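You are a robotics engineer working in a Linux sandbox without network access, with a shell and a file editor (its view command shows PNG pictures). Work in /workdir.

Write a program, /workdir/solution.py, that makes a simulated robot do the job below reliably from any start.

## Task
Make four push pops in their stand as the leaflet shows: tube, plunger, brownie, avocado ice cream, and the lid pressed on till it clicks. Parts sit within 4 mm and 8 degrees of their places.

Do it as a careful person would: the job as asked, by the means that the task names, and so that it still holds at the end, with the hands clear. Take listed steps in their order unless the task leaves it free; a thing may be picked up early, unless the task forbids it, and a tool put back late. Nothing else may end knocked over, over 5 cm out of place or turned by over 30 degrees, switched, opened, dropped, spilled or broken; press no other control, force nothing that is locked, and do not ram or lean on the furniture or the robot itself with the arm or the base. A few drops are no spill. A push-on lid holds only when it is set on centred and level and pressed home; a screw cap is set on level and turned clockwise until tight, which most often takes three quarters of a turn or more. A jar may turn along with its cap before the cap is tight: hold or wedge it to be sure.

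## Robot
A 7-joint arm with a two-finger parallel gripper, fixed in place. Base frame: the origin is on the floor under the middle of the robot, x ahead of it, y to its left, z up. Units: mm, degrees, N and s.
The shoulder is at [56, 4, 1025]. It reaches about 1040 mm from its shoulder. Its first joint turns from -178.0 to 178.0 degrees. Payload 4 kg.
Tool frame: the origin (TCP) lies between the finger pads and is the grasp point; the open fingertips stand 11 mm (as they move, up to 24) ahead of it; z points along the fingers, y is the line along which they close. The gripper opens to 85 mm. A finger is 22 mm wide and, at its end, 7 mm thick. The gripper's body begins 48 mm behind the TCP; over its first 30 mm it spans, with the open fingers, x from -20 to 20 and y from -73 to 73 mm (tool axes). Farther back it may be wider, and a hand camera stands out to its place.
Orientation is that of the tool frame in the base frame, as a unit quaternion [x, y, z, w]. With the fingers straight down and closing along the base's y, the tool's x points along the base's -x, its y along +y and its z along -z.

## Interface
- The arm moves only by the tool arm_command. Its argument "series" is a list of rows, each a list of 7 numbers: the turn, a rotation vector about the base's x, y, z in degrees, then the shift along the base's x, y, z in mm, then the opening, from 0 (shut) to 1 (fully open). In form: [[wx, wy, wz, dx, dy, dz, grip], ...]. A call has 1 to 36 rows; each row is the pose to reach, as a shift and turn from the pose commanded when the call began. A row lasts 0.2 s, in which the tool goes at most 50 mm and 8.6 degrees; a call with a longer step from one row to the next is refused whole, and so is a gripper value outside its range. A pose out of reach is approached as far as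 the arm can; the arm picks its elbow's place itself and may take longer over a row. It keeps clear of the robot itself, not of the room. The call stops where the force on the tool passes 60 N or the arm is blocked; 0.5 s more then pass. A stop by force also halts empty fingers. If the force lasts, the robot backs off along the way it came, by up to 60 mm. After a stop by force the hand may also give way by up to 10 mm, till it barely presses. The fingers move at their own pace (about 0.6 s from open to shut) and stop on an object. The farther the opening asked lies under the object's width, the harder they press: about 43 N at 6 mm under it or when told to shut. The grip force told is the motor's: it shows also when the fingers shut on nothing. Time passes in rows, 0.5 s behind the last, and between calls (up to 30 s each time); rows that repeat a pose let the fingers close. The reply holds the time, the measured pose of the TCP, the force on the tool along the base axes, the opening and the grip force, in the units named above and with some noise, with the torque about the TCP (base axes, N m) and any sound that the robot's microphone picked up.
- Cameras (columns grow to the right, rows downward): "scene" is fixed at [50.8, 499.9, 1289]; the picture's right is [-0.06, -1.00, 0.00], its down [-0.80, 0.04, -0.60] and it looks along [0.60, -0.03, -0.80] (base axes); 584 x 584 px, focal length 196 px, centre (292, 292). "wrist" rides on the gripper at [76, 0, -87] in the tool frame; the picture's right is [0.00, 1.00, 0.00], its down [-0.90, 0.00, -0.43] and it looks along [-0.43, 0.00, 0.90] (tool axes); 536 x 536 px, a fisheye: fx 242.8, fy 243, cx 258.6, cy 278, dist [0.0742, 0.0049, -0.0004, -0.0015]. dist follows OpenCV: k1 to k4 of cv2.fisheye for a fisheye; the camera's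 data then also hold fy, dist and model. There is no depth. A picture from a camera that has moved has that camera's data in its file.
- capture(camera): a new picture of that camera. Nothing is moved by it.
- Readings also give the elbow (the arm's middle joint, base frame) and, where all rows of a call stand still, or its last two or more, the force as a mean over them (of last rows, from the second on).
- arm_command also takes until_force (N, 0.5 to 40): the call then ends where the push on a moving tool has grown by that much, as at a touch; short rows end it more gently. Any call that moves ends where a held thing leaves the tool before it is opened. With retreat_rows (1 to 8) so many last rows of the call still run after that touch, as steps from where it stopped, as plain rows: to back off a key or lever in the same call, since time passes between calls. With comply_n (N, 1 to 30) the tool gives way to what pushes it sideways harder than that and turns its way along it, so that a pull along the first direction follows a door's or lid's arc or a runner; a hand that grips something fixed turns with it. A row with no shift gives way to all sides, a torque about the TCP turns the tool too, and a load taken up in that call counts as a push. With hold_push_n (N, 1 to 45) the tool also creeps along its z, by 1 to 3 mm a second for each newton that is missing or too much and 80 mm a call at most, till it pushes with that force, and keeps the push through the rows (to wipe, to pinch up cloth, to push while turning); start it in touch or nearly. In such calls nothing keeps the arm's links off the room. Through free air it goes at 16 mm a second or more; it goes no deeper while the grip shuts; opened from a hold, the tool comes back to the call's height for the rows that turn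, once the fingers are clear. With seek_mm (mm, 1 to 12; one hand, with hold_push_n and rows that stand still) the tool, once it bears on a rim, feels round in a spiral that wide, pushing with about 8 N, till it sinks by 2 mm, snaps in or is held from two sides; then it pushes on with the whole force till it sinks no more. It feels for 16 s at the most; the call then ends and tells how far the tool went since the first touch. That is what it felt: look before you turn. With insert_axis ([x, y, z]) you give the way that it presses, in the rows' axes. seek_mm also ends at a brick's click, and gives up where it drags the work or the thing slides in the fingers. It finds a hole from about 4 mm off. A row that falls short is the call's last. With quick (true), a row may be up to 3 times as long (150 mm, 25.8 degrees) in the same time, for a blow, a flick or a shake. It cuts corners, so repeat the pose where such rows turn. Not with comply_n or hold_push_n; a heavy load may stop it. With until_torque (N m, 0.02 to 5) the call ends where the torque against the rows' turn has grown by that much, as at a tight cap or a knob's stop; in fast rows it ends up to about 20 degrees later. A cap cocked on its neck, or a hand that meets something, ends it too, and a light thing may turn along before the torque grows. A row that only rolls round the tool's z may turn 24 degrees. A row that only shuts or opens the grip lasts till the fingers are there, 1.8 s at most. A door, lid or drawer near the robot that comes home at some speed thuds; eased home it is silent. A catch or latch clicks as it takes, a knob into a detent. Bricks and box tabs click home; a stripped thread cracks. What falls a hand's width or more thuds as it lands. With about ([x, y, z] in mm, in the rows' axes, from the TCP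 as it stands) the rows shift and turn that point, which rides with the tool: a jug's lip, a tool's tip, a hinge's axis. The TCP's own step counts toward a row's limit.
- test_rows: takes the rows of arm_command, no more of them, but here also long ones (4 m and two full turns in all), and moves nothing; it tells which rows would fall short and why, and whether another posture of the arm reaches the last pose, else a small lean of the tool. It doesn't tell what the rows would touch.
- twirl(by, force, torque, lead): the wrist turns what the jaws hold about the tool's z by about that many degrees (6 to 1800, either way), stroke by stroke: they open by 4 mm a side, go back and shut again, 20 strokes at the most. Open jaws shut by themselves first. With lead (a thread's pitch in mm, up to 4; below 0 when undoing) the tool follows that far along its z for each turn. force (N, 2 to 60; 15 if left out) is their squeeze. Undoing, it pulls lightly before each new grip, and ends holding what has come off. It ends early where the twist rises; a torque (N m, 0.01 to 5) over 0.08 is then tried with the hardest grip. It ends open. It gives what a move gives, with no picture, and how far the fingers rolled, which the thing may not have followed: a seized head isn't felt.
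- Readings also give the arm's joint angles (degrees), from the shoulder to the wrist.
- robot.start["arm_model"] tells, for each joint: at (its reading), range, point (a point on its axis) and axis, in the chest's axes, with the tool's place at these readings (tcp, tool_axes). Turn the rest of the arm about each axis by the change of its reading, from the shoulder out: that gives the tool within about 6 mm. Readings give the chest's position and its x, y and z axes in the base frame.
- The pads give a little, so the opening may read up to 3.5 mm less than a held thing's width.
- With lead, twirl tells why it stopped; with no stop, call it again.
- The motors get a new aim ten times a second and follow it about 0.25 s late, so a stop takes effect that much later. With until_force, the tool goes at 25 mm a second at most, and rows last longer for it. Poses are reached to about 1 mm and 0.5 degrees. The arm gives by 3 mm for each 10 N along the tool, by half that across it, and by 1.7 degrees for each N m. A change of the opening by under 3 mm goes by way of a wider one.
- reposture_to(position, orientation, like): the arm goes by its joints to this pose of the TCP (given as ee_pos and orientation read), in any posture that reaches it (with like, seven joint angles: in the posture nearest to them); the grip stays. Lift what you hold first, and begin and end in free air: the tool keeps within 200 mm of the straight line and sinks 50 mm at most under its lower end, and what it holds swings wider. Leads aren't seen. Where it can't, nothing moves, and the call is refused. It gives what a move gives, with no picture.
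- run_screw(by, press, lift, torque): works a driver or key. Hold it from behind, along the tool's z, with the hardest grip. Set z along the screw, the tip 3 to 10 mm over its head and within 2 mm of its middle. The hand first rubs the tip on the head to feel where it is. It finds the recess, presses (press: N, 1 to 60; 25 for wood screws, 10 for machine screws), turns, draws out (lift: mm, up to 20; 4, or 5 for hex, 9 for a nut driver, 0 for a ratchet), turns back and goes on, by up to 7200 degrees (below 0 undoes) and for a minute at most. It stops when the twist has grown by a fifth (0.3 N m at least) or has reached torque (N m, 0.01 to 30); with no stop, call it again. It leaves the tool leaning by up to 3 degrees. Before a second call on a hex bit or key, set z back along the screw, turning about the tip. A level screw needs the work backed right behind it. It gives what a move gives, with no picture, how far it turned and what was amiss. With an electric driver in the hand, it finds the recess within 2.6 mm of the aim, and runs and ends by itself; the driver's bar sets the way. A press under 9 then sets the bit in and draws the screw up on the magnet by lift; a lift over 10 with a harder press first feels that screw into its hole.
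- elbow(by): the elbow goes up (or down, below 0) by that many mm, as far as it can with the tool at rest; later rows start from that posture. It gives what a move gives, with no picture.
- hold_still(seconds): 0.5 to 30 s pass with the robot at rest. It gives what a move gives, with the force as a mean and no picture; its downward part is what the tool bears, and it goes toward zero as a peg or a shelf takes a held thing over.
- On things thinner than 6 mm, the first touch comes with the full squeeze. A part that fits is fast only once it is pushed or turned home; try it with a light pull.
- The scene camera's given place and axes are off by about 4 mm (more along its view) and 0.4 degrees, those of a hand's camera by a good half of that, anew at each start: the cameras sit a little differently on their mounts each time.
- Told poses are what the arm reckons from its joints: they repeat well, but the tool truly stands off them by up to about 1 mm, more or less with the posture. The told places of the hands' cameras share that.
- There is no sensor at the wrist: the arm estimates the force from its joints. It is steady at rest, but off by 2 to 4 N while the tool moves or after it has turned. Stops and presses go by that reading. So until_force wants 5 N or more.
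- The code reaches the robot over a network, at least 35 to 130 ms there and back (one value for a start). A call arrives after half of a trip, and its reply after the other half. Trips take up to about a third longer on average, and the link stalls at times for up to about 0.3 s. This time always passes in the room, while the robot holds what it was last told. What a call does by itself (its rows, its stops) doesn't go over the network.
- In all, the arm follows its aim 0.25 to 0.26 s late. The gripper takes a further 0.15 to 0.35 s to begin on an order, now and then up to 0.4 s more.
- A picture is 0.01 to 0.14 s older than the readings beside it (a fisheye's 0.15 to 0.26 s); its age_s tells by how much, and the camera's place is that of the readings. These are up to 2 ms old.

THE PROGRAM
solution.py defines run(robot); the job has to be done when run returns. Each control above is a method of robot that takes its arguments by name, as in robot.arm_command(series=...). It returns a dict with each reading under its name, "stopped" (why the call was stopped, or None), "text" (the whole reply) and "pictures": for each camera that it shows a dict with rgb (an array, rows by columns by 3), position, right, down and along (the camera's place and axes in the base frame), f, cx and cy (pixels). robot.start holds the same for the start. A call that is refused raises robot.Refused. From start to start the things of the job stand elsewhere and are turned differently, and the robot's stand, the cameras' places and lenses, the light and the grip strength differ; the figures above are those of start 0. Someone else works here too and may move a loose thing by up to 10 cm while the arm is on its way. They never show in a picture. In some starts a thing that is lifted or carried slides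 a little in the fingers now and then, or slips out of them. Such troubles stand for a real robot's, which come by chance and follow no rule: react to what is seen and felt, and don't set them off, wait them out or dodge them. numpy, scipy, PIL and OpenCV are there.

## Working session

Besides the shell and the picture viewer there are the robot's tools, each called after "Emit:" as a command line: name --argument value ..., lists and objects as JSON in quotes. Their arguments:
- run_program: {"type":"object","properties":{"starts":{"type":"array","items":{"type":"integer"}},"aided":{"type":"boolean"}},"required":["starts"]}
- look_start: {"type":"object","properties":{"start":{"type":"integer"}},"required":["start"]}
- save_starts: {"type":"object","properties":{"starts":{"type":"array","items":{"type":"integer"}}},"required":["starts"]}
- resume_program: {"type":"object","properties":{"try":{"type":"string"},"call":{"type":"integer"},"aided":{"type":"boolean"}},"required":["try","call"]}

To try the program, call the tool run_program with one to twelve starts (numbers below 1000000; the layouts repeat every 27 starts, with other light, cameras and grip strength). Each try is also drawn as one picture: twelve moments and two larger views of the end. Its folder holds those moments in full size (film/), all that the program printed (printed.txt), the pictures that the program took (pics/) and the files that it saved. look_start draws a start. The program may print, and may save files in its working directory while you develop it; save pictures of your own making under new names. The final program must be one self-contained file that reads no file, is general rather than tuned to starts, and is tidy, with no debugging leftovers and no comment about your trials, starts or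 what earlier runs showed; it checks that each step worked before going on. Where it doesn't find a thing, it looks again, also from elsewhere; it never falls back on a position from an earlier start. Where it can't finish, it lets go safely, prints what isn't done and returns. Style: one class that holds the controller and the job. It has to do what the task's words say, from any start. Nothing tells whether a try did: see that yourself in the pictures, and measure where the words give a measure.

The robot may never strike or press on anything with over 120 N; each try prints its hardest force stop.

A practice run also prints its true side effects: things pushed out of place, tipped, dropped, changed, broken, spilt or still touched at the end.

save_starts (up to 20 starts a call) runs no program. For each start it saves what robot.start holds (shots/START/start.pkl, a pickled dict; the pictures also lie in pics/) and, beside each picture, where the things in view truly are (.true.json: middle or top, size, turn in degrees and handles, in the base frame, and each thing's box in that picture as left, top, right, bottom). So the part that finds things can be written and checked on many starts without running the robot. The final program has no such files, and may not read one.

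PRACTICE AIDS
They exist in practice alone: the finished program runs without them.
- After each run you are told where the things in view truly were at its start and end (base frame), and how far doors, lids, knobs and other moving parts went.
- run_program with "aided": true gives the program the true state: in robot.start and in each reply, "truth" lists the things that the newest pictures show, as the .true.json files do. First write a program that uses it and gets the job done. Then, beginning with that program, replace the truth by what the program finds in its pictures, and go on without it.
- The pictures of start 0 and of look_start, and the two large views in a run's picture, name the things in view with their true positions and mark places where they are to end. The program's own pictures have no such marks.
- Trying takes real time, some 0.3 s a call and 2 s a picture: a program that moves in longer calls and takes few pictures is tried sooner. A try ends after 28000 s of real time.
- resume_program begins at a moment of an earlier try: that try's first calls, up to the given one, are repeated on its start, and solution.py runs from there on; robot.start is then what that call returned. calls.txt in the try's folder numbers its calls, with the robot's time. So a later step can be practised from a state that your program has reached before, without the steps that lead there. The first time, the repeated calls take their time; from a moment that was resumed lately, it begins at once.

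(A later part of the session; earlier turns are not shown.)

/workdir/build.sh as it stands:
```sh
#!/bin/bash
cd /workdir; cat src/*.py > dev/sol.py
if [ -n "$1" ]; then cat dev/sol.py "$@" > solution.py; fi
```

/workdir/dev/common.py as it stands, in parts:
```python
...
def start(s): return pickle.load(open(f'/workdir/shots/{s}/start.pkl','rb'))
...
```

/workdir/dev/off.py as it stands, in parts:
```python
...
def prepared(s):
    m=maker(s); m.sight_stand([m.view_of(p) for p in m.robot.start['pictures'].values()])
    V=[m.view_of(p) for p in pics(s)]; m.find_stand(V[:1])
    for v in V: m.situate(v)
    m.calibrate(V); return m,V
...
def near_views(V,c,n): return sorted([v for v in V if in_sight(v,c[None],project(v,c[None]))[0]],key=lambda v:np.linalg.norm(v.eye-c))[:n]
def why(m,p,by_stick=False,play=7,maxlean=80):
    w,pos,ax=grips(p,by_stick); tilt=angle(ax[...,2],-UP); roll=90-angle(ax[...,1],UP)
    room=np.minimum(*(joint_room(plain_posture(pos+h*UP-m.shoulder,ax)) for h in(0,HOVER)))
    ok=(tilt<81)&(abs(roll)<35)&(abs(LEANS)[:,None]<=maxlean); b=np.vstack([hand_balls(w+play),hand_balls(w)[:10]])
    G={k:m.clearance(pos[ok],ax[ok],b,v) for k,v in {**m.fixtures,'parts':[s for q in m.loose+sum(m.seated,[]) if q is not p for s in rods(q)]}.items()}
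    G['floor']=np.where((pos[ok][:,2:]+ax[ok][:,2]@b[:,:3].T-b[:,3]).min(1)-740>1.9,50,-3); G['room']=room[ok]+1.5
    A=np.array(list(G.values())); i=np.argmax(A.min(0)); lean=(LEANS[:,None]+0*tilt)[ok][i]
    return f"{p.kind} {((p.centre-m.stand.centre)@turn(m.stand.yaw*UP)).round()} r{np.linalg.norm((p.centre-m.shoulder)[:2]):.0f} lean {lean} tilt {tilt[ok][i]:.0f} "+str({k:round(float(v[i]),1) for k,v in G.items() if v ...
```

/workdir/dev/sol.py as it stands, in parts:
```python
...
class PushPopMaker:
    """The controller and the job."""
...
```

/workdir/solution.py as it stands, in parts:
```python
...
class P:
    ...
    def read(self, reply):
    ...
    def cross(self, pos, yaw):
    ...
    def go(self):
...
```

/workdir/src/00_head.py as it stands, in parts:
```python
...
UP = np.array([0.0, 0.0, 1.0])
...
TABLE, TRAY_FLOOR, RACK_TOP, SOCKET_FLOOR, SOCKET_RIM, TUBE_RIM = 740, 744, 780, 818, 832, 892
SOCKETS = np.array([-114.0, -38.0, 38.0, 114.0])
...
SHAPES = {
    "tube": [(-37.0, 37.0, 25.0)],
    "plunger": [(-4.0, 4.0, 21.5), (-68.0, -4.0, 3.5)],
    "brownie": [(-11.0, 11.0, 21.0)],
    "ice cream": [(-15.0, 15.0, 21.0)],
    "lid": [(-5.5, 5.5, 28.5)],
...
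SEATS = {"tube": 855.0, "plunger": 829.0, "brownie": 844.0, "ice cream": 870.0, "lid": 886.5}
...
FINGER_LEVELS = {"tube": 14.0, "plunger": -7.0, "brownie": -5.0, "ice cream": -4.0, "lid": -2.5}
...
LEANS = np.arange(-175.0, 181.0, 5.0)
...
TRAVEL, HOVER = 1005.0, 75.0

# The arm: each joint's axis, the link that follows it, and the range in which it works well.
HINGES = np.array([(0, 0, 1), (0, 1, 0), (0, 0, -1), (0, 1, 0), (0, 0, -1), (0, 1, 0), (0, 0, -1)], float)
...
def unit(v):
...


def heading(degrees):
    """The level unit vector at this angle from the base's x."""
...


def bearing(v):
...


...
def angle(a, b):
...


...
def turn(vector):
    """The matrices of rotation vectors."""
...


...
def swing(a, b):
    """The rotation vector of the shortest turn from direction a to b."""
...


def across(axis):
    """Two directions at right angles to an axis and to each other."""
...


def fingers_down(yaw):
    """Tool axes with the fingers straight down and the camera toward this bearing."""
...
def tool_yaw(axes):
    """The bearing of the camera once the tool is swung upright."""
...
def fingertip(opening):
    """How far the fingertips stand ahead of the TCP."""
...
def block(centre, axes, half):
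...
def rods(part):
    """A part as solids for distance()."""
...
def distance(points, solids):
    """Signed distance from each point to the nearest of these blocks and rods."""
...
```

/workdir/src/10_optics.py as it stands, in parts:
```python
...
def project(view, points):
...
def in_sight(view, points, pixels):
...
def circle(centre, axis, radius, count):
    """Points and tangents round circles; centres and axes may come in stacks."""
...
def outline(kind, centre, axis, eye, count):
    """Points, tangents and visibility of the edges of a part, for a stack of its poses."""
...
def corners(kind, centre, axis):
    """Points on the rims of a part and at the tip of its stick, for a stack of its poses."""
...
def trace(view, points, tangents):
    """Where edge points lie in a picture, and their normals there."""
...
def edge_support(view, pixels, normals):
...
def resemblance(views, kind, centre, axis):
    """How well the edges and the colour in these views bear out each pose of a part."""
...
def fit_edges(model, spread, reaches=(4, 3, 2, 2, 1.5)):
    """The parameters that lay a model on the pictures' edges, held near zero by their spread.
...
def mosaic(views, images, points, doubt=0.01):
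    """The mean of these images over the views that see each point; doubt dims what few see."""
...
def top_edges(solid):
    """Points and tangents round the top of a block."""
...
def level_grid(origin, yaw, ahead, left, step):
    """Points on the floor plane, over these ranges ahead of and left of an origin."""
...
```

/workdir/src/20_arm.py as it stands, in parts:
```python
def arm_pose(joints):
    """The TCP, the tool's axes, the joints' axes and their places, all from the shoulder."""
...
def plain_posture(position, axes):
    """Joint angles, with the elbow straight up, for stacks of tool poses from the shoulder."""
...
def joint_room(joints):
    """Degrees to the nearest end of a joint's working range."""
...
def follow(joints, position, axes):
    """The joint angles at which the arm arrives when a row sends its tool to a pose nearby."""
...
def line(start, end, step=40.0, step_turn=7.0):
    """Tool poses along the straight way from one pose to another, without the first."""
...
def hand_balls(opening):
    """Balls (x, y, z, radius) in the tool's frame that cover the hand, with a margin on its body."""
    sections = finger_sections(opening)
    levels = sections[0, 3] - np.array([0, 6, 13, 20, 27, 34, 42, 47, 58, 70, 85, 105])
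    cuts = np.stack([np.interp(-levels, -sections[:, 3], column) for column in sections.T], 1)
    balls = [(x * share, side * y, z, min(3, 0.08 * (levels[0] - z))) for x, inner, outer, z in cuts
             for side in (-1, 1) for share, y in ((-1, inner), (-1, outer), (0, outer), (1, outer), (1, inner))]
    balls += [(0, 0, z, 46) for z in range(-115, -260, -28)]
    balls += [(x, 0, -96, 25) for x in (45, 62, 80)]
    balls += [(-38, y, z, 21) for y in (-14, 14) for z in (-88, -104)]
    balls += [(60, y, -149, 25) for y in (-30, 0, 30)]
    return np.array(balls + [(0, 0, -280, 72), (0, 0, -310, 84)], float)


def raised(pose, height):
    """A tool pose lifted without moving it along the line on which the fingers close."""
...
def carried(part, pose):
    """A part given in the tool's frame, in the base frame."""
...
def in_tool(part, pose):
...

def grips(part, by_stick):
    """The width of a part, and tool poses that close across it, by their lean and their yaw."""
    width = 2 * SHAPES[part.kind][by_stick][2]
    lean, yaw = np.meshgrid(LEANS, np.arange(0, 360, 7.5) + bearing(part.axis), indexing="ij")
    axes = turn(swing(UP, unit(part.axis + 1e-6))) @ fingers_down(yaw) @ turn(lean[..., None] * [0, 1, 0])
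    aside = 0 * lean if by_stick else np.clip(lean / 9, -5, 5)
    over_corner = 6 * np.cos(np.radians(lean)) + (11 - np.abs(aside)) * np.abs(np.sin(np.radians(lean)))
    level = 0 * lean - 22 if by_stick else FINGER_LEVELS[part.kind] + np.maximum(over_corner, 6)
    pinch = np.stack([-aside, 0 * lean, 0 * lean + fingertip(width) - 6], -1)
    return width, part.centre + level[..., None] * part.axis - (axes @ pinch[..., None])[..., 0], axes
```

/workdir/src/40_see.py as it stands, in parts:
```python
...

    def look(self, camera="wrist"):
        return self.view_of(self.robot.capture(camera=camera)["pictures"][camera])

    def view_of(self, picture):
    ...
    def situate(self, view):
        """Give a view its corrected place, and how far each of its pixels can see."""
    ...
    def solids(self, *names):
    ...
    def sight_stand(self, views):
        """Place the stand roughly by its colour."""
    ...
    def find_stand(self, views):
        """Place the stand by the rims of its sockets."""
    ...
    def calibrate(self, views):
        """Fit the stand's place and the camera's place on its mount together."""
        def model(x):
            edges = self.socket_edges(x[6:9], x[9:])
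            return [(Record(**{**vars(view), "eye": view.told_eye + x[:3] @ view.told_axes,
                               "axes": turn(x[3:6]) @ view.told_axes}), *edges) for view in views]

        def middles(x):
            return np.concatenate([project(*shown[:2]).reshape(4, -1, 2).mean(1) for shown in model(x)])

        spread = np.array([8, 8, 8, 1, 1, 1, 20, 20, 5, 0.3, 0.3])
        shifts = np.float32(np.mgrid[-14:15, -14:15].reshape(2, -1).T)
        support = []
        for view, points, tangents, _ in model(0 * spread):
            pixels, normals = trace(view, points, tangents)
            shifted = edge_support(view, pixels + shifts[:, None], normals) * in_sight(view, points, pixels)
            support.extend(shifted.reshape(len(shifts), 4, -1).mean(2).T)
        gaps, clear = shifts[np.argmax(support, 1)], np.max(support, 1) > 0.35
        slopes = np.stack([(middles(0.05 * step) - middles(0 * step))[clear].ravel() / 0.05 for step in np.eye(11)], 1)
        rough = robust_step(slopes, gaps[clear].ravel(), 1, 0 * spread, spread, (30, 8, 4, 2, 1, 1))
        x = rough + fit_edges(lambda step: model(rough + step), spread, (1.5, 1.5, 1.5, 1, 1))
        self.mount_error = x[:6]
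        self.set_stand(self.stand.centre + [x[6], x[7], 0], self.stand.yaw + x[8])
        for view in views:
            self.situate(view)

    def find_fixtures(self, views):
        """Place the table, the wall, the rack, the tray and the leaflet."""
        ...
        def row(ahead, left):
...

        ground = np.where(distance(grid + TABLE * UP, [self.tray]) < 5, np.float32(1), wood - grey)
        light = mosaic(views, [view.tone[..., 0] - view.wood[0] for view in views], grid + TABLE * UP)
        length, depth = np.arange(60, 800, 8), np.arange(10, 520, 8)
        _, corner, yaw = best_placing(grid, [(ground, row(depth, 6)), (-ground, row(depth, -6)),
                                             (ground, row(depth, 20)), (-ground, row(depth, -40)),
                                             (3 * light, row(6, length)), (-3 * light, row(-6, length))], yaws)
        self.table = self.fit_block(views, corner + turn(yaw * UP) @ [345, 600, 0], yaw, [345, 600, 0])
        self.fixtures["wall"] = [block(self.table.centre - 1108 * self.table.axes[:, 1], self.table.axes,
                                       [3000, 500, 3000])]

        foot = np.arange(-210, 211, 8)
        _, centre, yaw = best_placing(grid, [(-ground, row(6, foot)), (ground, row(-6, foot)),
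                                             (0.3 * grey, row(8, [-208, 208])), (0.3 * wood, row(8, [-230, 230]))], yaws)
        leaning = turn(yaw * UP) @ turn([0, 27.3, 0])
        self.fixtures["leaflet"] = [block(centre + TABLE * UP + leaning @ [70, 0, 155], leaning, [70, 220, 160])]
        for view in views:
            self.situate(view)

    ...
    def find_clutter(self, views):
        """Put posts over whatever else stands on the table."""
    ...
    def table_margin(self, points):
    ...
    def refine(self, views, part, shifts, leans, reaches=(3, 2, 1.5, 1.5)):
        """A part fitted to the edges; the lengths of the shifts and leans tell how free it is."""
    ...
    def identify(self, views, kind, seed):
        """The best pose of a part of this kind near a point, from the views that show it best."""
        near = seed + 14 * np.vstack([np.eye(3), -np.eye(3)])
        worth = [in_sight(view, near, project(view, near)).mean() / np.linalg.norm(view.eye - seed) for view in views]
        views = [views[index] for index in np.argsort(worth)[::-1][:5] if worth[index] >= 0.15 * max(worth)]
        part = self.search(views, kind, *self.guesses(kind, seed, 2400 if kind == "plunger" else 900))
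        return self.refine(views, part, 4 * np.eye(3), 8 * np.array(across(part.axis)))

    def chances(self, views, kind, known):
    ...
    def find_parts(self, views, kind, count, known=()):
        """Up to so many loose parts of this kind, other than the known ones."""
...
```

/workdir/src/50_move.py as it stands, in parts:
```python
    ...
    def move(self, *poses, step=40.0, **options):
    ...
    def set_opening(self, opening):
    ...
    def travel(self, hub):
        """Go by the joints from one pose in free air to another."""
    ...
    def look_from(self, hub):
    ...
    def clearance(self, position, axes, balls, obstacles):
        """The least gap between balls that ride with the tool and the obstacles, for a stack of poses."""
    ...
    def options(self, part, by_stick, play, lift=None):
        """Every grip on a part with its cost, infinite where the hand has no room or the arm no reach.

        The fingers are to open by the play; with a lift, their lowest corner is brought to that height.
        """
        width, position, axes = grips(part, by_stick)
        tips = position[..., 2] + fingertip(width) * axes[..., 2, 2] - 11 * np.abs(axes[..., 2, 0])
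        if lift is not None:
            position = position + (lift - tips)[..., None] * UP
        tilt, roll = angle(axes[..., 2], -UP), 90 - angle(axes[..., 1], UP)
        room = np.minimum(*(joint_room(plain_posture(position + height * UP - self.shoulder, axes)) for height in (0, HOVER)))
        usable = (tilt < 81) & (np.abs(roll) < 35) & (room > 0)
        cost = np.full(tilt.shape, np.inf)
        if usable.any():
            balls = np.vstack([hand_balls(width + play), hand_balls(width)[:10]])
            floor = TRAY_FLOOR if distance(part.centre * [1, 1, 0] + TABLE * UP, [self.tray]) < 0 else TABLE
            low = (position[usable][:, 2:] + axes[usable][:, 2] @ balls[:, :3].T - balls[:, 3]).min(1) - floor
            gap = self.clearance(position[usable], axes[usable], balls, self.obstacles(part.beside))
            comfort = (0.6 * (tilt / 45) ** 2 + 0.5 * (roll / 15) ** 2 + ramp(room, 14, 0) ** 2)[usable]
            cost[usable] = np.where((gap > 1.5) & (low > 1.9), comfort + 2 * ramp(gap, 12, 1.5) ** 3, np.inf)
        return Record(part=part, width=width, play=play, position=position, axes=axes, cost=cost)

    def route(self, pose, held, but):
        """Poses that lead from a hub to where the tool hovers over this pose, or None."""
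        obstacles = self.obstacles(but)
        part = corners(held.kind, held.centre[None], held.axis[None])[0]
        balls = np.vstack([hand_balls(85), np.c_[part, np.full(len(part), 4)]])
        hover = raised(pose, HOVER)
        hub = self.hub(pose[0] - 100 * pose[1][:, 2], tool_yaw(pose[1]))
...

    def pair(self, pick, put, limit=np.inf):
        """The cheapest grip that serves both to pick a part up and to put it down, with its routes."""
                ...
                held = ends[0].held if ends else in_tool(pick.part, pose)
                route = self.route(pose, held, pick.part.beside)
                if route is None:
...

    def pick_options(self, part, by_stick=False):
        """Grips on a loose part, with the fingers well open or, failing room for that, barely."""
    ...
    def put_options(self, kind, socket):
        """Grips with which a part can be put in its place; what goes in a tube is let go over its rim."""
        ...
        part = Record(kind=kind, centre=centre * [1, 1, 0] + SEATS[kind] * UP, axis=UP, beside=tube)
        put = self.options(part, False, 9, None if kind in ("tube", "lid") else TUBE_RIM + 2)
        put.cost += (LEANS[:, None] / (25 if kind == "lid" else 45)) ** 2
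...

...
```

```bash
cd /workdir && python - <<'E'
p='src/40_see.py'; s=open(p).read()
s=s.replace("self.table.centre - 1108 *","self.table.centre - 1118 *")
a=s.index("        leaning = turn"); b=s.index("        for view in views:\n            self.situate(view)\n\n    def fit_block")
s=s[:a]+'''
        def sheet(x):
            axes = turn((yaw + x[2]) * UP) @ turn([0, -62, 0])
            return block(centre + [x[0], x[1], TABLE] + axes @ [150, 0, -70], axes, [150, 211, 70])

        self.fixtures["leaflet"] = [sheet(fit_edges(lambda x: [(view, *top_edges(sheet(x)), True) for view in views],
                                                    [5, 5, 2], (8, 6, 4, 3, 2)))]
'''+s[b:]
s=s.replace("foot = np.arange(-210, 211, 8)","foot = np.arange(-204, 205, 8)").replace("row(8, [-208, 208])","row(8, [-203, 203])").replace("row(8, [-230, 230])","row(8, [-220, 220])")
s=s.replace('''        return self.refine(views, part, 4 * np.eye(3), 8 * np.array(across(part.axis)))
''','''        return self.settle(views, self.refine(views, part, 4 * np.eye(3), 8 * np.array(across(part.axis))))

    def settle(self, views, part):
        """Tell a part's top from its bottom, and set it flat on the table or the tray if it stands so."""
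        half = SHAPES[part.kind][0][1]
        if part.kind == "tube":
            ends = part.centre + np.array([[-half], [half]]) * part.axis
            discs = circle(ends, np.array([part.axis] * 2), 15, 12)[0]
            clouding = mosaic(views, [view.wood[1] - view.tone[..., 1] for view in views], discs).mean(1)
            upside_down = part.axis[2] < 0 if abs(part.axis[2]) > 0.9 else clouding[1] > clouding[0]
        else:
            upside_down = part.kind != "plunger" and part.axis[2] < 0
        part.axis = -part.axis if upside_down else part.axis
        level = self.floor_under(part.centre) + half
        if abs(part.axis[2]) > 0.997 and abs(part.centre[2] - level) < 3.5:
            part = Record(kind=part.kind, centre=np.r_[part.centre[:2], level], axis=np.sign(part.axis[2]) * UP, score=part.score)
        return part

    def floor_under(self, point):
        return TRAY_FLOOR if distance(point * [1, 1, 0] + TABLE * UP, [self.tray]) < 0 else TABLE

    def agreement(self, view, part):
        """The share of a part's outline that a view can see, and how well edges and colour there fit it."""
        points, tangents, facing = outline(part.kind, part.centre[None], part.axis[None], view.eye, 60)
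        pixels, normals = trace(view, points, tangents)
        seen = facing & in_sight(view, points, pixels)
        colour = resemblance([view], part.kind, part.centre[None], part.axis[None])[1, 0]
        return seen.sum() / facing.sum(), edge_support(view, pixels, normals)[seen].sum() / (seen.sum() + 1), colour

    def confirm(self, view, part):
        """A loose part as this view shows it; None if it is not there, and the part itself if hidden."""
        sight = part.centre + np.arange(25, 200, 8)[:, None] * unit(view.eye - part.centre)
        others = [solid for other in self.loose + sum(self.seated, []) if other is not part for solid in rods(other)]
        if (np.linalg.norm(view.eye - part.centre) > 450 or self.agreement(view, part)[0] < 0.6
                or distance(sight, others + self.solids("clutter")).min() < 2):
            return part
        swivel = [6 * unit(np.cross(part.axis, UP))] if abs(part.axis[2]) < 0.95 else []
        seen = self.refine([view], part, np.diag([4, 4, 0.2]), swivel, (4, 3, 2, 1.5))
        _, edges, colour = self.agreement(view, seen)
        return seen if edges > 0.3 and colour > 0.3 else None

    def measure_held(self, view, held):
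        """The held part in the tool's frame, as this view shows it."""
        pose = (self.position, self.axes)
        x, y, z = self.axes.T
        expected = carried(held, pose)
        pitch = np.cross(y, expected.axis)
        steady = self.refine([view], expected, [1.0 * x, 0.3 * y, 0.7 * z], [0.4 * pitch])
        draws = self.random.normal(size=(3, 3000, 1)) * np.linspace(0.1, 1, 3000)[:, None]
        axis = unit(expected.axis + 0.25 * draws[0] * pitch)
        centre = expected.centre + 6 * (draws[1] * x + draws[2] * z)
        best = np.argmax(resemblance([view], held.kind, centre, axis)[0])
        slid = self.refine([view], Record(kind=held.kind, centre=centre[best], axis=axis[best]),
                           [3 * x, 0.3 * y, 3 * z], [6 * pitch, 0.5 * y])
        seen = slid if self.agreement(view, slid)[1] > self.agreement(view, steady)[1] + 0.08 else steady
        shown = project(view, corners(seen.kind, seen.centre[None], seen.axis[None])[0, :24])
        cv2.fillConvexPoly(view.depth, cv2.convexHull(np.int32(shown + 0.1 * (shown - shown.mean(0)))), 0)
        return in_tool(seen, pose)
''')
s=s.replace('''    def look(self, camera="wrist"):
''','''    def look(self, camera="wrist"):
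        self.read(self.robot.hold_still(seconds=0.5))
''')
open(p,'w').write(s)

p='src/20_arm.py'; s=open(p).read()
a=s.index("def grips")
s=s[:a]+'''def grips(part, hold):
    """A part's width, and tool poses by lean and yaw that hold it by its rim, stick or faces."""
    low, high, radius = SHAPES[part.kind][hold == "stick"]
    lean, yaw = np.meshgrid([-90.0, 90.0] if hold == "faces" else LEANS,
                            np.arange(0, 360, 7.5) + bearing(part.axis), indexing="ij")
    hinge = [1, 0, 0] if hold == "faces" else [0, 1, 0]
    axes = turn(swing(UP, unit(part.axis + 1e-6))) @ fingers_down(yaw) @ turn(lean[..., None] * hinge)
    width, aside, level, depth = 2 * radius, 0 * lean, 0 * lean, 6
    if hold == "faces":
        width, depth = high - low, -7
    elif hold == "stick":
        level = level - 25
    else:
        aside = np.clip(lean / 9, -5, 5)
        over_corner = 6 * np.cos(np.radians(lean)) + (11 - np.abs(aside)) * np.abs(np.sin(np.radians(lean)))
        level = FINGER_LEVELS[part.kind] + np.maximum(over_corner, 6)
    pinch = np.stack([-aside, 0 * lean, 0 * lean + fingertip(width) - depth], -1)
    return width, part.centre + level[..., None] * part.axis - (axes @ pinch[..., None])[..., 0], axes


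'''
s=s.replace("min(3, 0.08 * (levels[0] - z))","0.035 * (levels[0] - z)")
open(p,'w').write(s)

p='src/50_move.py'; s=open(p).read()
s=s.replace("by_stick=False","hold=\"rim\"").replace("by_stick","hold").replace("self.options(part, False, 9,","self.options(part, \"rim\", 9,")
s=s.replace("            floor = TRAY_FLOOR if distance(part.centre * [1, 1, 0] + TABLE * UP, [self.tray]) < 0 else TABLE\n","").replace(".min(1) - floor",".min(1) - self.floor_under(part.centre)")
a=s.index("    def route("); b=s.index("    def pair(")
s=s[:a]+'''    def route(self, pose, opening, held, but):
        """Poses that lead from a hub to where the tool hovers, on to just over this pose; or None."""
        obstacles = self.obstacles(but)
        load = np.pad(corners(held.kind, held.centre[None], held.axis[None])[0], ((0, 0), (0, 1)), constant_values=4)
        hub, near = self.hub(pose[0] - 100 * pose[1][:, 2], tool_yaw(pose[1])), raised(pose, 25)
        for back, rise in ((0, 0), (0, 60), (25, 0), (25, 60), (0, 120), (50, 0), (50, 60)):
            hover = (raised(pose, HOVER)[0] - back * unit(pose[1][:, 2] * [1, 1, 0]), pose[1])
            ways = [hub, raised(hover, rise), hover] if rise else [hub, hover]
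            steps = [step for start, end in zip(ways, ways[1:]) for step in line(start, end, 15)]
            last = line(hover, near, 15)
            room = self.clearance(*map(np.array, zip(*steps, *last)), hand_balls(opening), obstacles)
            wanted = np.minimum(np.arange(len(room), 0, -1) * 0.8, 10)
            if np.any(room < wanted) or self.clearance(*map(np.array, zip(*steps)), load, obstacles).min() < 3:
                continue
            joints = plain_posture(hub[0] - self.shoulder, hub[1])
            for position, axes in steps[::2] + [hover, near, pose]:
                joints = follow(joints, position - self.shoulder, axes)
                elbow = arm_pose(joints)[3][3] + self.shoulder
                if joint_room(joints) < -2 or distance(elbow, self.solids("wall")) < 85:
                    break
            else:
                return ways
        return None

'''+s[b:]
s=s.replace("self.route(pose, held, pick.part.beside)","self.route(pose, end.width + end.play, held, pick.part.beside)")
s+='''    def free_spots(self, part):
        """A few places on the table with room round them, the roomiest first."""
        grid = level_grid(self.stand.centre, self.stand.yaw, (-300, 260), (-400, 480), 10).reshape(-1, 3)
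        room = np.minimum(distance(grid + (TABLE + 10) * UP, self.obstacles(part)), self.table_margin(grid) - 10)
        out = np.linalg.norm((grid - self.shoulder)[:, :2], axis=1)
        worth = np.where(room > 45, np.minimum(room, 100) - 0.2 * np.maximum(np.abs(out - 480) - 110, 0), -np.inf)
        spots = []
        while len(spots) < 4 and worth.max() > 0:
            spots.append(grid[np.argmax(worth)])
            worth[np.linalg.norm(grid - spots[-1], axis=1) < 70] = -np.inf
        return spots

    def detour(self, part, puts):
        """The cheapest way to lay a part down elsewhere, so that it can then be gripped well."""
        onward = np.min([put.cost.min(1) for put in puts.values()], 0)
        rests = []
        for spot in self.free_spots(part):
            slope = 0.27 * (part.kind == "plunger")
            lying = [unit(heading(yaw) + slope * UP) for yaw in np.arange(0.0, 360, 30)]
            for axis in lying if part.kind == "plunger" else [UP] + lying * (part.axis[2] < 0.5):
                points = corners(part.kind, spot[None], axis[None])[0]
                centre = spot + (TABLE + 1.5 - points[:24, 2].min()) * UP
                rest = Record(kind=part.kind, centre=centre, axis=axis, beside=part)
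                if distance(points + centre - spot, self.obstacles(part)).min() > 12:
                    rests.append((np.min(self.options(rest, "rim", 20).cost.min(1) + onward), rest))
        best = None
        holds = ("rim", "stick", "faces") if part.kind == "plunger" else ("rim",)
        picks = {hold: self.pick_options(part, hold) for hold in holds}
        for cost, rest in sorted(rests, key=lambda entry: entry[0])[:8]:
            if cost == np.inf or not any(self.pair(self.options(rest, "rim", 20), put, cost + 1) for put in puts.values()):
                continue
            for hold in holds:
                put = self.options(rest, hold, 16)
                for pick in picks[hold]:
                    plan = self.pair(pick, put, 2 * (best.cost - cost) if best else np.inf)
                    if plan:
                        best, plan.cost, plan.socket = plan, plan.cost / 2 + cost, None
        return best

'''
open(p,'w').write(s)
E
cat > src/60_job.py <<'E'
    # Keeping track of the table

    def survey_views(self, turned=0.0):
        return [self.look_from(self.hub(self.spot(ahead, left, 0), self.stand.yaw + yaw + turned, height))
                for ahead, left, yaw, height in SURVEY]

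    def get_bearings(self):
        """Find the stand, then everything round it."""
        views = [self.view_of(picture) for picture in self.robot.start["pictures"].values()]
        if not self.sight_stand(views):
            return False
        overview = self.look_from(self.hub(self.spot(-70, 0, 0), self.stand.yaw, 1080))
        self.find_stand([overview])
        self.wood = overview.wood
        views = [overview] + self.survey_views()
        self.calibrate(views)
        self.find_fixtures(views)
        self.take_stock(views)
        self.find_clutter(views)
        return True

    def missing(self, kind):
        return len(SOCKETS) - sum(part.kind == kind for part in self.loose + sum(self.seated, []))

    def take_stock(self, views):
        for kind in reversed(SEATS):
            if self.missing(kind) > 0:
                self.loose += self.find_parts(views, kind, self.missing(kind), self.loose + sum(self.seated, []))

    def keep_track(self, view, around):
        """Strike out the parts near a point that this view no longer shows; False if there are any."""
        kept = [part for part in self.loose
                if np.linalg.norm(part.centre - around) > 220 or self.confirm(view, part) is not None]
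        unchanged, self.loose = len(kept) == len(self.loose), kept
        return unchanged

    def look_again(self, around):
        """Look for the missing parts round a point and, failing that, all over the table."""
        self.set_opening(85)
        if around is not None:
            yaw = bearing(around - self.shoulder)
            views = [self.look_from(self.hub(around + turn(yaw * UP) @ offset, yaw))
                     for offset in ([-150, 0, 0], [-30, -110, 0], [40, 0, 0], [-30, 110, 0])]
            self.take_stock(views)
        if around is None or any(self.missing(kind) > 0 for kind in SEATS):
            self.loose = []
            self.take_stock(self.survey_views(self.random.uniform(-25, 25)))

    # Handling the parts

    def holds(self, width):
        return abs(self.width - width + 1) < 4

    def matched(self, pose, held, part):
        """The tool pose nearest to this one that brings the held part to where the other part is."""
        axes = turn(swing(pose[1] @ held.axis, part.axis)) @ pose[1]
        return part.centre - axes @ held.centre, axes

    def pick_up(self, pick):
        """Grip a part and bring it up to the hub; False if it has moved or did not come along."""
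        part, route = pick.part.beside, pick.route
        self.set_opening(85)
        if not self.keep_track(self.look_from(route[0]), part.centre):
            self.look_again(part.centre)
            return False
        self.opening = pick.width + pick.play
        if not self.move(*route[1:]):
            self.move(route[0])
            return False
        view = self.look()
        seen = self.confirm(view, part)
        if not self.keep_track(view, part.centre):
            self.move(*route[-2::-1])
            self.look_again(part.centre)
            return False
        moved = np.linalg.norm(seen.centre - part.centre) > 4 or angle(seen.axis, part.axis) > 5
        part.centre, part.axis = seen.centre, seen.axis
        pose = self.matched(pick.pose, pick.held, part)
        arrived = not moved and self.move(raised(pose, 30)) and self.move(pose, step=5, until_force=9)
        if arrived:
            self.set_opening(max(pick.width - 12, 0))
        if arrived and self.holds(pick.width):
            self.move(raised(pose, 30), step=12)
        else:
            self.set_opening(pick.width + pick.play)
        self.move(*route[::-1])
        if moved:
            return False
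        self.loose = [other for other in self.loose if other is not part]
        if not self.holds(pick.width):
            self.move(route[0])
            self.look_again(part.centre)
            return False
        return True

    def put_down(self, put, socket):
        """Bring the held part to its place, on the table or in a socket, and let it go."""
        kind, route = put.part.kind, put.route
        if self.travel(route[0]) and self.move(*route[1:]) and self.holds(put.width):
            view = self.look()
            held = self.measure_held(view, put.held)
            target = Record(centre=carried(put.held, put.pose).centre, axis=put.part.axis)
            if socket is not None:
                target.centre = target.centre + self.stand_shift(view)[0]
            pose = self.matched(put.pose, held, target)
            if socket is not None and kind not in ("tube", "lid"):
                tips = pose[0][2] + fingertip(put.width) * pose[1][2, 2] - 11 * abs(pose[1][2, 0])
                pose = (pose[0] + (TUBE_RIM + 2 - tips) * UP, pose[1])
            elif socket is not None:
                pose = (pose[0] - (2.5 if kind == "lid" else 0.5) * UP, pose[1])
            self.move((pose[0] + HOVER * UP, pose[1]), (pose[0] + 25 * UP, pose[1]), step=20)
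            self.move(pose, step=3, until_force=14 if kind == "lid" else 7)
            self.set_opening(put.width + put.play)
            self.move(raised(self.aim, 30), step=15)
            self.move(*route[::-1])
        else:
            self.move(self.hub(self.position, tool_yaw(self.axes)))
        if socket is None:
            self.loose.append(Record(kind=kind, centre=put.part.centre - 1.5 * UP, axis=put.part.axis))
        elif not self.inspect(kind, socket):
            self.look_again(put.part.centre)

    def inspect(self, kind, socket):
        """Look whether a part sits in its place, and note it there if it does."""
        self.set_opening(85)
        seat = self.spot(0, SOCKETS[socket], SEATS[kind])
        yaw = bearing(seat - self.shoulder)
        views = [self.look_from(self.hub(seat + ahead * heading(yaw), yaw, 965)) for ahead in (-25, -110)]
        for view in views:
            view.eye = view.eye - self.stand_shift(view)[0]
        for name in dict.fromkeys(["tube", kind]):
            seat[2] = SEATS[name]
            centres = seat + self.random.uniform(-4, 4, (300, 3)) * [1, 1, 0]
            best = np.argmax(resemblance(views, name, centres, 0 * centres + UP)[0])
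            part = self.refine(views, Record(kind=name, centre=centres[best], axis=UP), np.diag([2, 2, 0.2]), [], (2, 1.5, 1.5))
            if name != kind:
                self.seated[socket][0] = part
        if np.mean([self.agreement(view, part)[1] for view in views]) < 0.2:
            return False
        self.seated[socket].append(part)
        return True

    # The job

    def next_plan(self, kind, sockets):
        puts = {socket: self.put_options(kind, socket) for socket in sockets}
        parts = [part for part in self.loose if part.kind == kind]
        plan = self.plan(parts, puts)
        if plan and plan.cost < 3.5:
            return plan
        for part in parts:
            detour = self.detour(part, puts)
            if detour and (plan is None or detour.cost + 0.5 < plan.cost):
                return detour
        return plan

    def work(self):
        if not self.get_bearings():
            return
        for layer, kind in enumerate(SEATS):
            for _ in range(12):
                sockets = [socket for socket, parts in enumerate(self.seated) if len(parts) == layer]
                if not sockets:
                    break
                plan = self.next_plan(kind, sockets)
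                if plan is None:
                    break
                if self.pick_up(plan.pick):
                    self.put_down(plan.put, plan.socket)
        print([len(parts) for parts in self.seated])


def run(robot):
    PushPopMaker(robot).work()
E
python - <<'E'
p='/workdir/src/00_head.py'; s=open(p).read()
s=s.replace("# The arm: each","""# Where the tool goes to look over the table: ahead of and left of the stand, yaw, height.
SURVEY = [(0, -76, 90, 965), (20, 100, 60, 1005), (20, 290, 20, 1005), (30, -80, 0, 1005), (40, -260, -10, 1005),
          (-140, -250, -80, 1005), (-140, -40, -140, 1005), (-150, 150, -110, 1005), (-150, 350, -90, 1005),
          (0, 76, -90, 965)]

# The arm: each""")
open(p,'w').write(s)
E
cat > dev/tail.py <<'E'


# ---- development logging ----
import pickle, time, traceback
np.set_printoptions(precision=1, suppress=True, linewidth=200)
LOG = open('log.txt', 'w'); EV = []
def log(*a): print(*a, file=LOG, flush=True)
class Spy:
    def __init__(s, r): s.r = r; s.start = r.start; s.Refused = r.Refused; s.n = 0; s.pic = 0; s.truth = None
    def __getattr__(s, name):
        def call(**kw):
            s.n += 1
            try: o = getattr(s.r, name)(**kw)
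            except s.r.Refused as e: log('  #%d REFUSED' % s.n, name, str(e)[:200]); raise
            if name == 'capture': s.pic = s.n; s.truth = o.get('truth'); return o
            ex = [l[:160] for l in o['text'].split('\n') if l.split(':')[0] not in ('t','ee_pos','orientation','wrist_force','torque','width','gripper_force','joint angles','elbow','chest position','chest axes','mean force','stops so far') and 'joints allow' not in l]
            if ex: log('  #%d' % s.n, name, ex, 'z', o['ee_pos'][2], 'F', o['wrist_force'], 'w', o['width'])
            return o
        return call
def lean_of(h): return round(float(np.degrees(np.arctan2(h.axis[0], -h.axis[2]))), 1)
class Dev(PushPopMaker):
    def uv(s, p): return ((p - s.stand.centre) @ turn(s.stand.yaw * UP)).round(1)
    def ev(s, tag, view, *parts): EV.append((tag, view.no, view.eye.copy(), view.axes, [(p.kind, p.centre.copy(), p.axis.copy()) for p in parts]))
    def view_of(s, p): v = super().view_of(p); v.no = s.robot.pic; return v
    def take_stock(s, views):
        old = list(s.loose); super().take_stock(views); new = [p for p in s.loose if not any(p is q for q in old)]
        log('STOCK #%d' % s.robot.n, len(views), 'missing', [s.missing(k) for k in SEATS], 'min score', min([round(p.score, 2) for p in new] + [1]))
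        for p in new:
            if len(new) < 8 or p.score < .5: log('    ', p.kind, s.uv(p.centre), 'tilt %.0f sc %.2f' % (angle(p.axis, UP), p.score))
        for v in views: s.ev('stock', v, *s.loose)
    def next_plan(s, kind, sockets):
        t = time.time(); pickle.dump({k: v for k, v in vars(s).items() if k != 'robot'}, open('state%03d.pkl' % s.robot.n, 'wb'))
        p = super().next_plan(kind, sockets)
        log('PLAN #%d' % s.robot.n, kind, 'NONE' if p is None else '%s %s -> %s cost %.1f lean %s w %d+%d tilt %.0f' % (p.pick.part.kind, s.uv(p.pick.part.centre), p.socket if p.socket is not None else s.uv(p.put.part.centre), p.cost, lean_of(p.pick.held), p.pick.width, p.pick.play, angle(p.pick.pose[1][:, 2], -UP)), '%.0fs' % (time.time() - t))
        return p
    def confirm(s, view, part):
        o = super().confirm(view, part)
        if o is None: log('  GONE #%d' % view.no, part.kind, s.uv(part.centre), np.round(s.agreement(view, part), 2).tolist()); s.ev('gone', view, part)
        return o
    def pick_up(s, pick):
        c = pick.part.beside.centre.copy(); o = super().pick_up(pick)
        log('  pick #%d' % s.robot.n, o, 'corr', pick.part.beside.centre - c, 'w', s.width); return o
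    def measure_held(s, view, held):
        d = view.depth.copy(); o = super().measure_held(view, held); v = Record(**{**vars(view), 'depth': d}); P = [carried(h, (s.position, s.axes)) for h in (o, held)]
        log('  held #%d' % view.no, o.centre - held.centre, 'lean %.1f' % (lean_of(o) - lean_of(held)), np.round(s.agreement(v, P[0]), 2).tolist(), 'err', s.position - s.aim[0]); s.ev('held', view, *P); return o
    def stand_shift(s, view):
        o = super().stand_shift(view); log('    shift #%d' % view.no, o[0], '%.2f' % o[1]); return o
    def agreement(s, view, part):
        o = super().agreement(view, part); s_ = getattr(Dev, 'acc', None)
        if s_ is not None: s_.append(np.round(o, 2).tolist()); s.ev('seat', view, part)
        return o
    def inspect(s, kind, socket):
        Dev.acc = []; o = super().inspect(kind, socket); a, Dev.acc = Dev.acc, None
        log('  seat #%d' % s.robot.n, kind, socket, 'OK' if o else 'BAD', a, *[s.uv(p.centre) - [0, SOCKETS[socket], SEATS[p.kind]] for p in s.seated[socket][:1] + s.seated[socket][1:][-1:]])
        c = s.spot(0, SOCKETS[socket], 0)
        if s.robot.truth: log('    true', [(t['name'][-5:], (t['centre'] - c).round(1).tolist(), t['tilt']) for t in s.robot.truth if np.linalg.norm((t['centre'] - c)[:2]) < 30])
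        return o
def run(robot):
    m = Dev(Spy(robot)); t = time.time()
    try: m.work()
    except Exception: log(traceback.format_exc()); print('CRASH')
    log('END', [len(p) for p in m.seated], 'calls', m.robot.n, 't', m.reply['t'], 'real %.0f' % (time.time() - t)); pickle.dump(EV, open('ev.pkl', 'wb'))
E
./build.sh dev/tail.py; python -c "import ast;ast.parse(open('solution.py').read())"
```

```text
(no output)
```

Emit:
run_program --starts '[0,5,10]' --aided true

```text
start 0: the program ran to its end; ended at 1059 s after 619 calls; force stops 0; side effects: none; picture: runs/009_start0/film.png
truly, at the start (base frame, mm): push pop stand middle [414.0, 414.0, 786.0], turned -45.0 degrees; push pop tube middle [109.0, 424.0, 777.0], turned 165.0 degrees; plunger middle [181.0, 492.0, 753.0], turned -7.0 degrees; brownie round middle [582.0, 32.0, 751.0], turned 164.0 degrees; avocado ice cream round middle [528.0, -17.0, 755.0], turned -22.0 degrees; push pop tube middle [324.0, 373.0, 777.0], turned 133.0 degrees; plunger middle [440.0, 527.0, 752.0], turned -30.0 degrees; brownie round middle [428.0, 269.0, 751.0], turned 154.0 degrees; avocado ice cream round middle [639.0, 90.0, 755.0], turned 28.0 degrees; push pop tube middle [266.0, 581.0, 777.0], turned 158.0 degrees; plunger middle [264.0, 213.0, 745.0], turned 119.0 degrees; brownie round middle [478.0, 153.0, 755.0], turned 107.0 degrees; avocado ice cream round middle [628.0, 228.0, 759.0], turned -37.0 degrees; push pop tube middle [367.0, 775.0, 777.0], turned 147.0 degrees; plunger middle [325.0, 166.0, 749.0], turned 137.0 degrees; brownie round middle [540.0, 187.0, 755.0], turned 29.0 degrees
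truly, at the end (base frame, mm): push pop stand middle [414.0, 414.0, 786.0], turned -45.0 degrees; push pop tube middle [387.0, 441.0, 855.0], turned 165.0 degrees; plunger middle [333.0, 494.0, 797.0], turned 154.0 degrees; avocado ice cream round middle [343.0, 502.0, 911.0], turned 54.0 degrees; push pop tube middle [494.0, 334.0, 855.0], turned 133.0 degrees; plunger middle [386.0, 442.0, 797.0], turned 118.0 degrees; brownie round middle [333.0, 494.0, 888.0], turned 169.0 degrees; avocado ice cream round middle [514.0, 494.0, 755.0], turned 148.0 degrees; push pop tube middle [440.0, 387.0, 855.0], turned 158.0 degrees; brownie round middle [439.0, 387.0, 844.0], turned 9.0 degrees; avocado ice cream round middle [495.0, 333.0, 870.0], turned -30.0 degrees; push pop tube middle [333.0, 494.0, 855.0], turned 119.0 degrees; plunger middle [494.0, 333.0, 797.0], turned 166.0 degrees; brownie round middle [493.0, 333.0, 844.0], turned 36.0 degrees; push pop lid middle [323.0, 486.0, 919.0], turned -156.0 degrees; push pop lid middle [494.0, 334.0, 890.0], turned 75.0 degrees
[5, 5, 5, 5]

start 5: the program ran to its end; ended at 970 s after 594 calls; force stops 0; side effects: none; picture: runs/009_start5/film.png
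truly, at the start (base frame, mm): push pop stand middle [520.0, 308.0, 786.0], turned -45.0 degrees; push pop tube middle [241.0, 317.0, 777.0], turned -23.0 degrees; plunger middle [322.0, 285.0, 780.0], turned -46.0 degrees; brownie round middle [627.0, 56.0, 755.0], turned 100.0 degrees; avocado ice cream round middle [516.0, 180.0, 755.0], turned 42.0 degrees; push pop tube middle [470.0, 632.0, 777.0], turned 32.0 degrees; plunger middle [372.0, 232.0, 780.0], turned -46.0 degrees; brownie round middle [855.0, 257.0, 751.0], turned -164.0 degrees; avocado ice cream round middle [706.0, 134.0, 759.0], turned 66.0 degrees; push pop tube middle [347.0, 463.0, 777.0], turned -97.0 degrees; plunger middle [382.0, 165.0, 770.0], turned -72.0 degrees; brownie round middle [563.0, -56.0, 751.0], turned 48.0 degrees; avocado ice cream round middle [667.0, -101.0, 755.0], turned 110.0 degrees; push pop tube middle [524.0, 436.0, 777.0], turned 58.0 degrees; plunger middle [344.0, 352.0, 752.0], turned 59.0 degrees; brownie round middle [882.0, 150.0, 751.0], turned 144.0 degrees
truly, at the end (base frame, mm): push pop stand middle [520.0, 308.0, 786.0], turned -45.0 degrees; push pop tube middle [547.0, 281.0, 855.0], turned -58.0 degrees; plunger middle [540.0, 288.0, 858.0], turned -25.0 degrees; brownie round middle [550.0, 278.0, 903.0], turned 33.0 degrees; avocado ice cream round middle [559.0, 271.0, 926.0], turned -151.0 degrees; push pop tube middle [439.0, 389.0, 855.0], turned 33.0 degrees; plunger middle [600.0, 227.0, 797.0], turned 25.0 degrees; avocado ice cream round middle [599.0, 228.0, 870.0], turned 103.0 degrees; push pop tube middle [493.0, 335.0, 855.0], turned -97.0 degrees; plunger middle [492.0, 335.0, 797.0], turned -115.0 degrees; brownie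 round middle [599.0, 228.0, 844.0], turned 52.0 degrees; push pop tube middle [600.0, 227.0, 855.0], turned 58.0 degrees; brownie round middle [492.0, 335.0, 844.0], turned -176.0 degrees; push pop lid middle [445.0, 393.0, 896.0], turned 175.0 degrees; push pop lid middle [563.0, 274.0, 942.0], turned -90.0 degrees; push pop lid middle [493.0, 335.0, 890.0], turned 0.0 degrees
[5, 5, 5, 5]

start 10: the program ran to its end; ended at 1115 s after 640 calls; force stops 0; side effects: none; picture: runs/009_start10/film.png
truly, at the start (base frame, mm): push pop stand middle [585.0, 0.0, 786.0], turned -90.0 degrees; push pop tube middle [395.0, 208.0, 777.0], turned -177.0 degrees; plunger middle [385.0, 109.0, 753.0], turned -180.0 degrees; brownie round middle [349.0, -347.0, 751.0], turned 98.0 degrees; avocado ice cream round middle [456.0, -330.0, 759.0], turned 110.0 degrees; push pop tube middle [474.0, 219.0, 777.0], turned -3.0 degrees; plunger middle [430.0, 37.0, 780.0], turned -90.0 degrees; brownie round middle [496.0, -178.0, 751.0], turned 115.0 degrees; avocado ice cream round middle [572.0, -390.0, 755.0], turned -105.0 degrees; push pop tube middle [566.0, 236.0, 777.0], turned -73.0 degrees; plunger middle [400.0, -146.0, 753.0], turned -112.0 degrees; brownie round middle [749.0, -346.0, 751.0], turned 170.0 degrees; avocado ice cream round middle [621.0, -240.0, 759.0], turned -65.0 degrees; push pop tube middle [675.0, 229.0, 777.0], turned -62.0 degrees; plunger middle [701.0, -100.0, 752.0], turned -48.0 degrees; brownie round middle [520.0, -285.0, 755.0], turned 4.0 degrees
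truly, at the end (base frame, mm): push pop stand middle [585.0, 0.0, 786.0], turned -90.0 degrees; push pop tube middle [585.0, -113.0, 855.0], turned -172.0 degrees; plunger middle [585.0, -39.0, 797.0], turned 73.0 degrees; brownie round middle [585.0, -112.0, 844.0], turned 166.0 degrees; avocado ice cream round middle [586.0, -37.0, 870.0], turned 54.0 degrees; push pop tube middle [585.0, 114.0, 855.0], turned -3.0 degrees; brownie round middle [586.0, 115.0, 844.0], turned 68.0 degrees; avocado ice cream round middle [587.0, 115.0, 895.0], turned 33.0 degrees; push pop tube middle [585.0, 39.0, 855.0], turned -75.0 degrees; brownie round middle [586.0, -38.0, 844.0], turned -124.0 degrees; avocado ice cream round middle [585.0, -114.0, 870.0], turned -107.0 degrees; push pop tube middle [585.0, -38.0, 855.0], turned -62.0 degrees; brownie round middle [584.0, 40.0, 844.0], turned 84.0 degrees; push pop lid middle [585.0, 39.0, 890.0], turned -99.0 degrees; push pop lid middle [585.0, -38.0, 890.0], turned 90.0 degrees; push pop lid middle [585.0, -113.0, 890.0], turned -15.0 degrees
[5, 5, 5, 5]
```

```bash
cd /workdir && ls && ls runs | tail -20 && wc -l src/*.py dev/*.py
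```

```text
build.sh
dev
pics
runs
shots
solution.py
src
start0
v
002_start1
004_start10
005_start10
006_start10
007_start10
008_start0
008_start1
008_start13
008_start15
008_start2
008_start22
008_start23
008_start3
008_start4
008_start5
008_start6
008_start8
009_start0
009_start10
009_start5
   149 src/00_head.py
   263 src/10_optics.py
    99 src/20_arm.py
    28 src/30_class.py
   361 src/40_see.py
   203 src/50_move.py
   174 src/60_job.py
    41 dev/base.py
    56 dev/collect.py
    34 dev/common.py
    86 dev/fit0.py
    24 dev/kin0.py
    13 dev/mont.py
    53 dev/off.py
    15 dev/show.py
  1277 dev/sol.py
    28 dev/stats.py
    18 dev/t1.py
    19 dev/t10.py
    11 dev/t11.py
     7 dev/t12.py
    17 dev/t2.py
     9 dev/t3.py
    15 dev/t4.py
    18 dev/t5.py
     9 dev/t6.py
    11 dev/t7.py
     9 dev/t8.py
    15 dev/t9.py
    62 dev/tail.py
    19 dev/top.py
  3143 total
```

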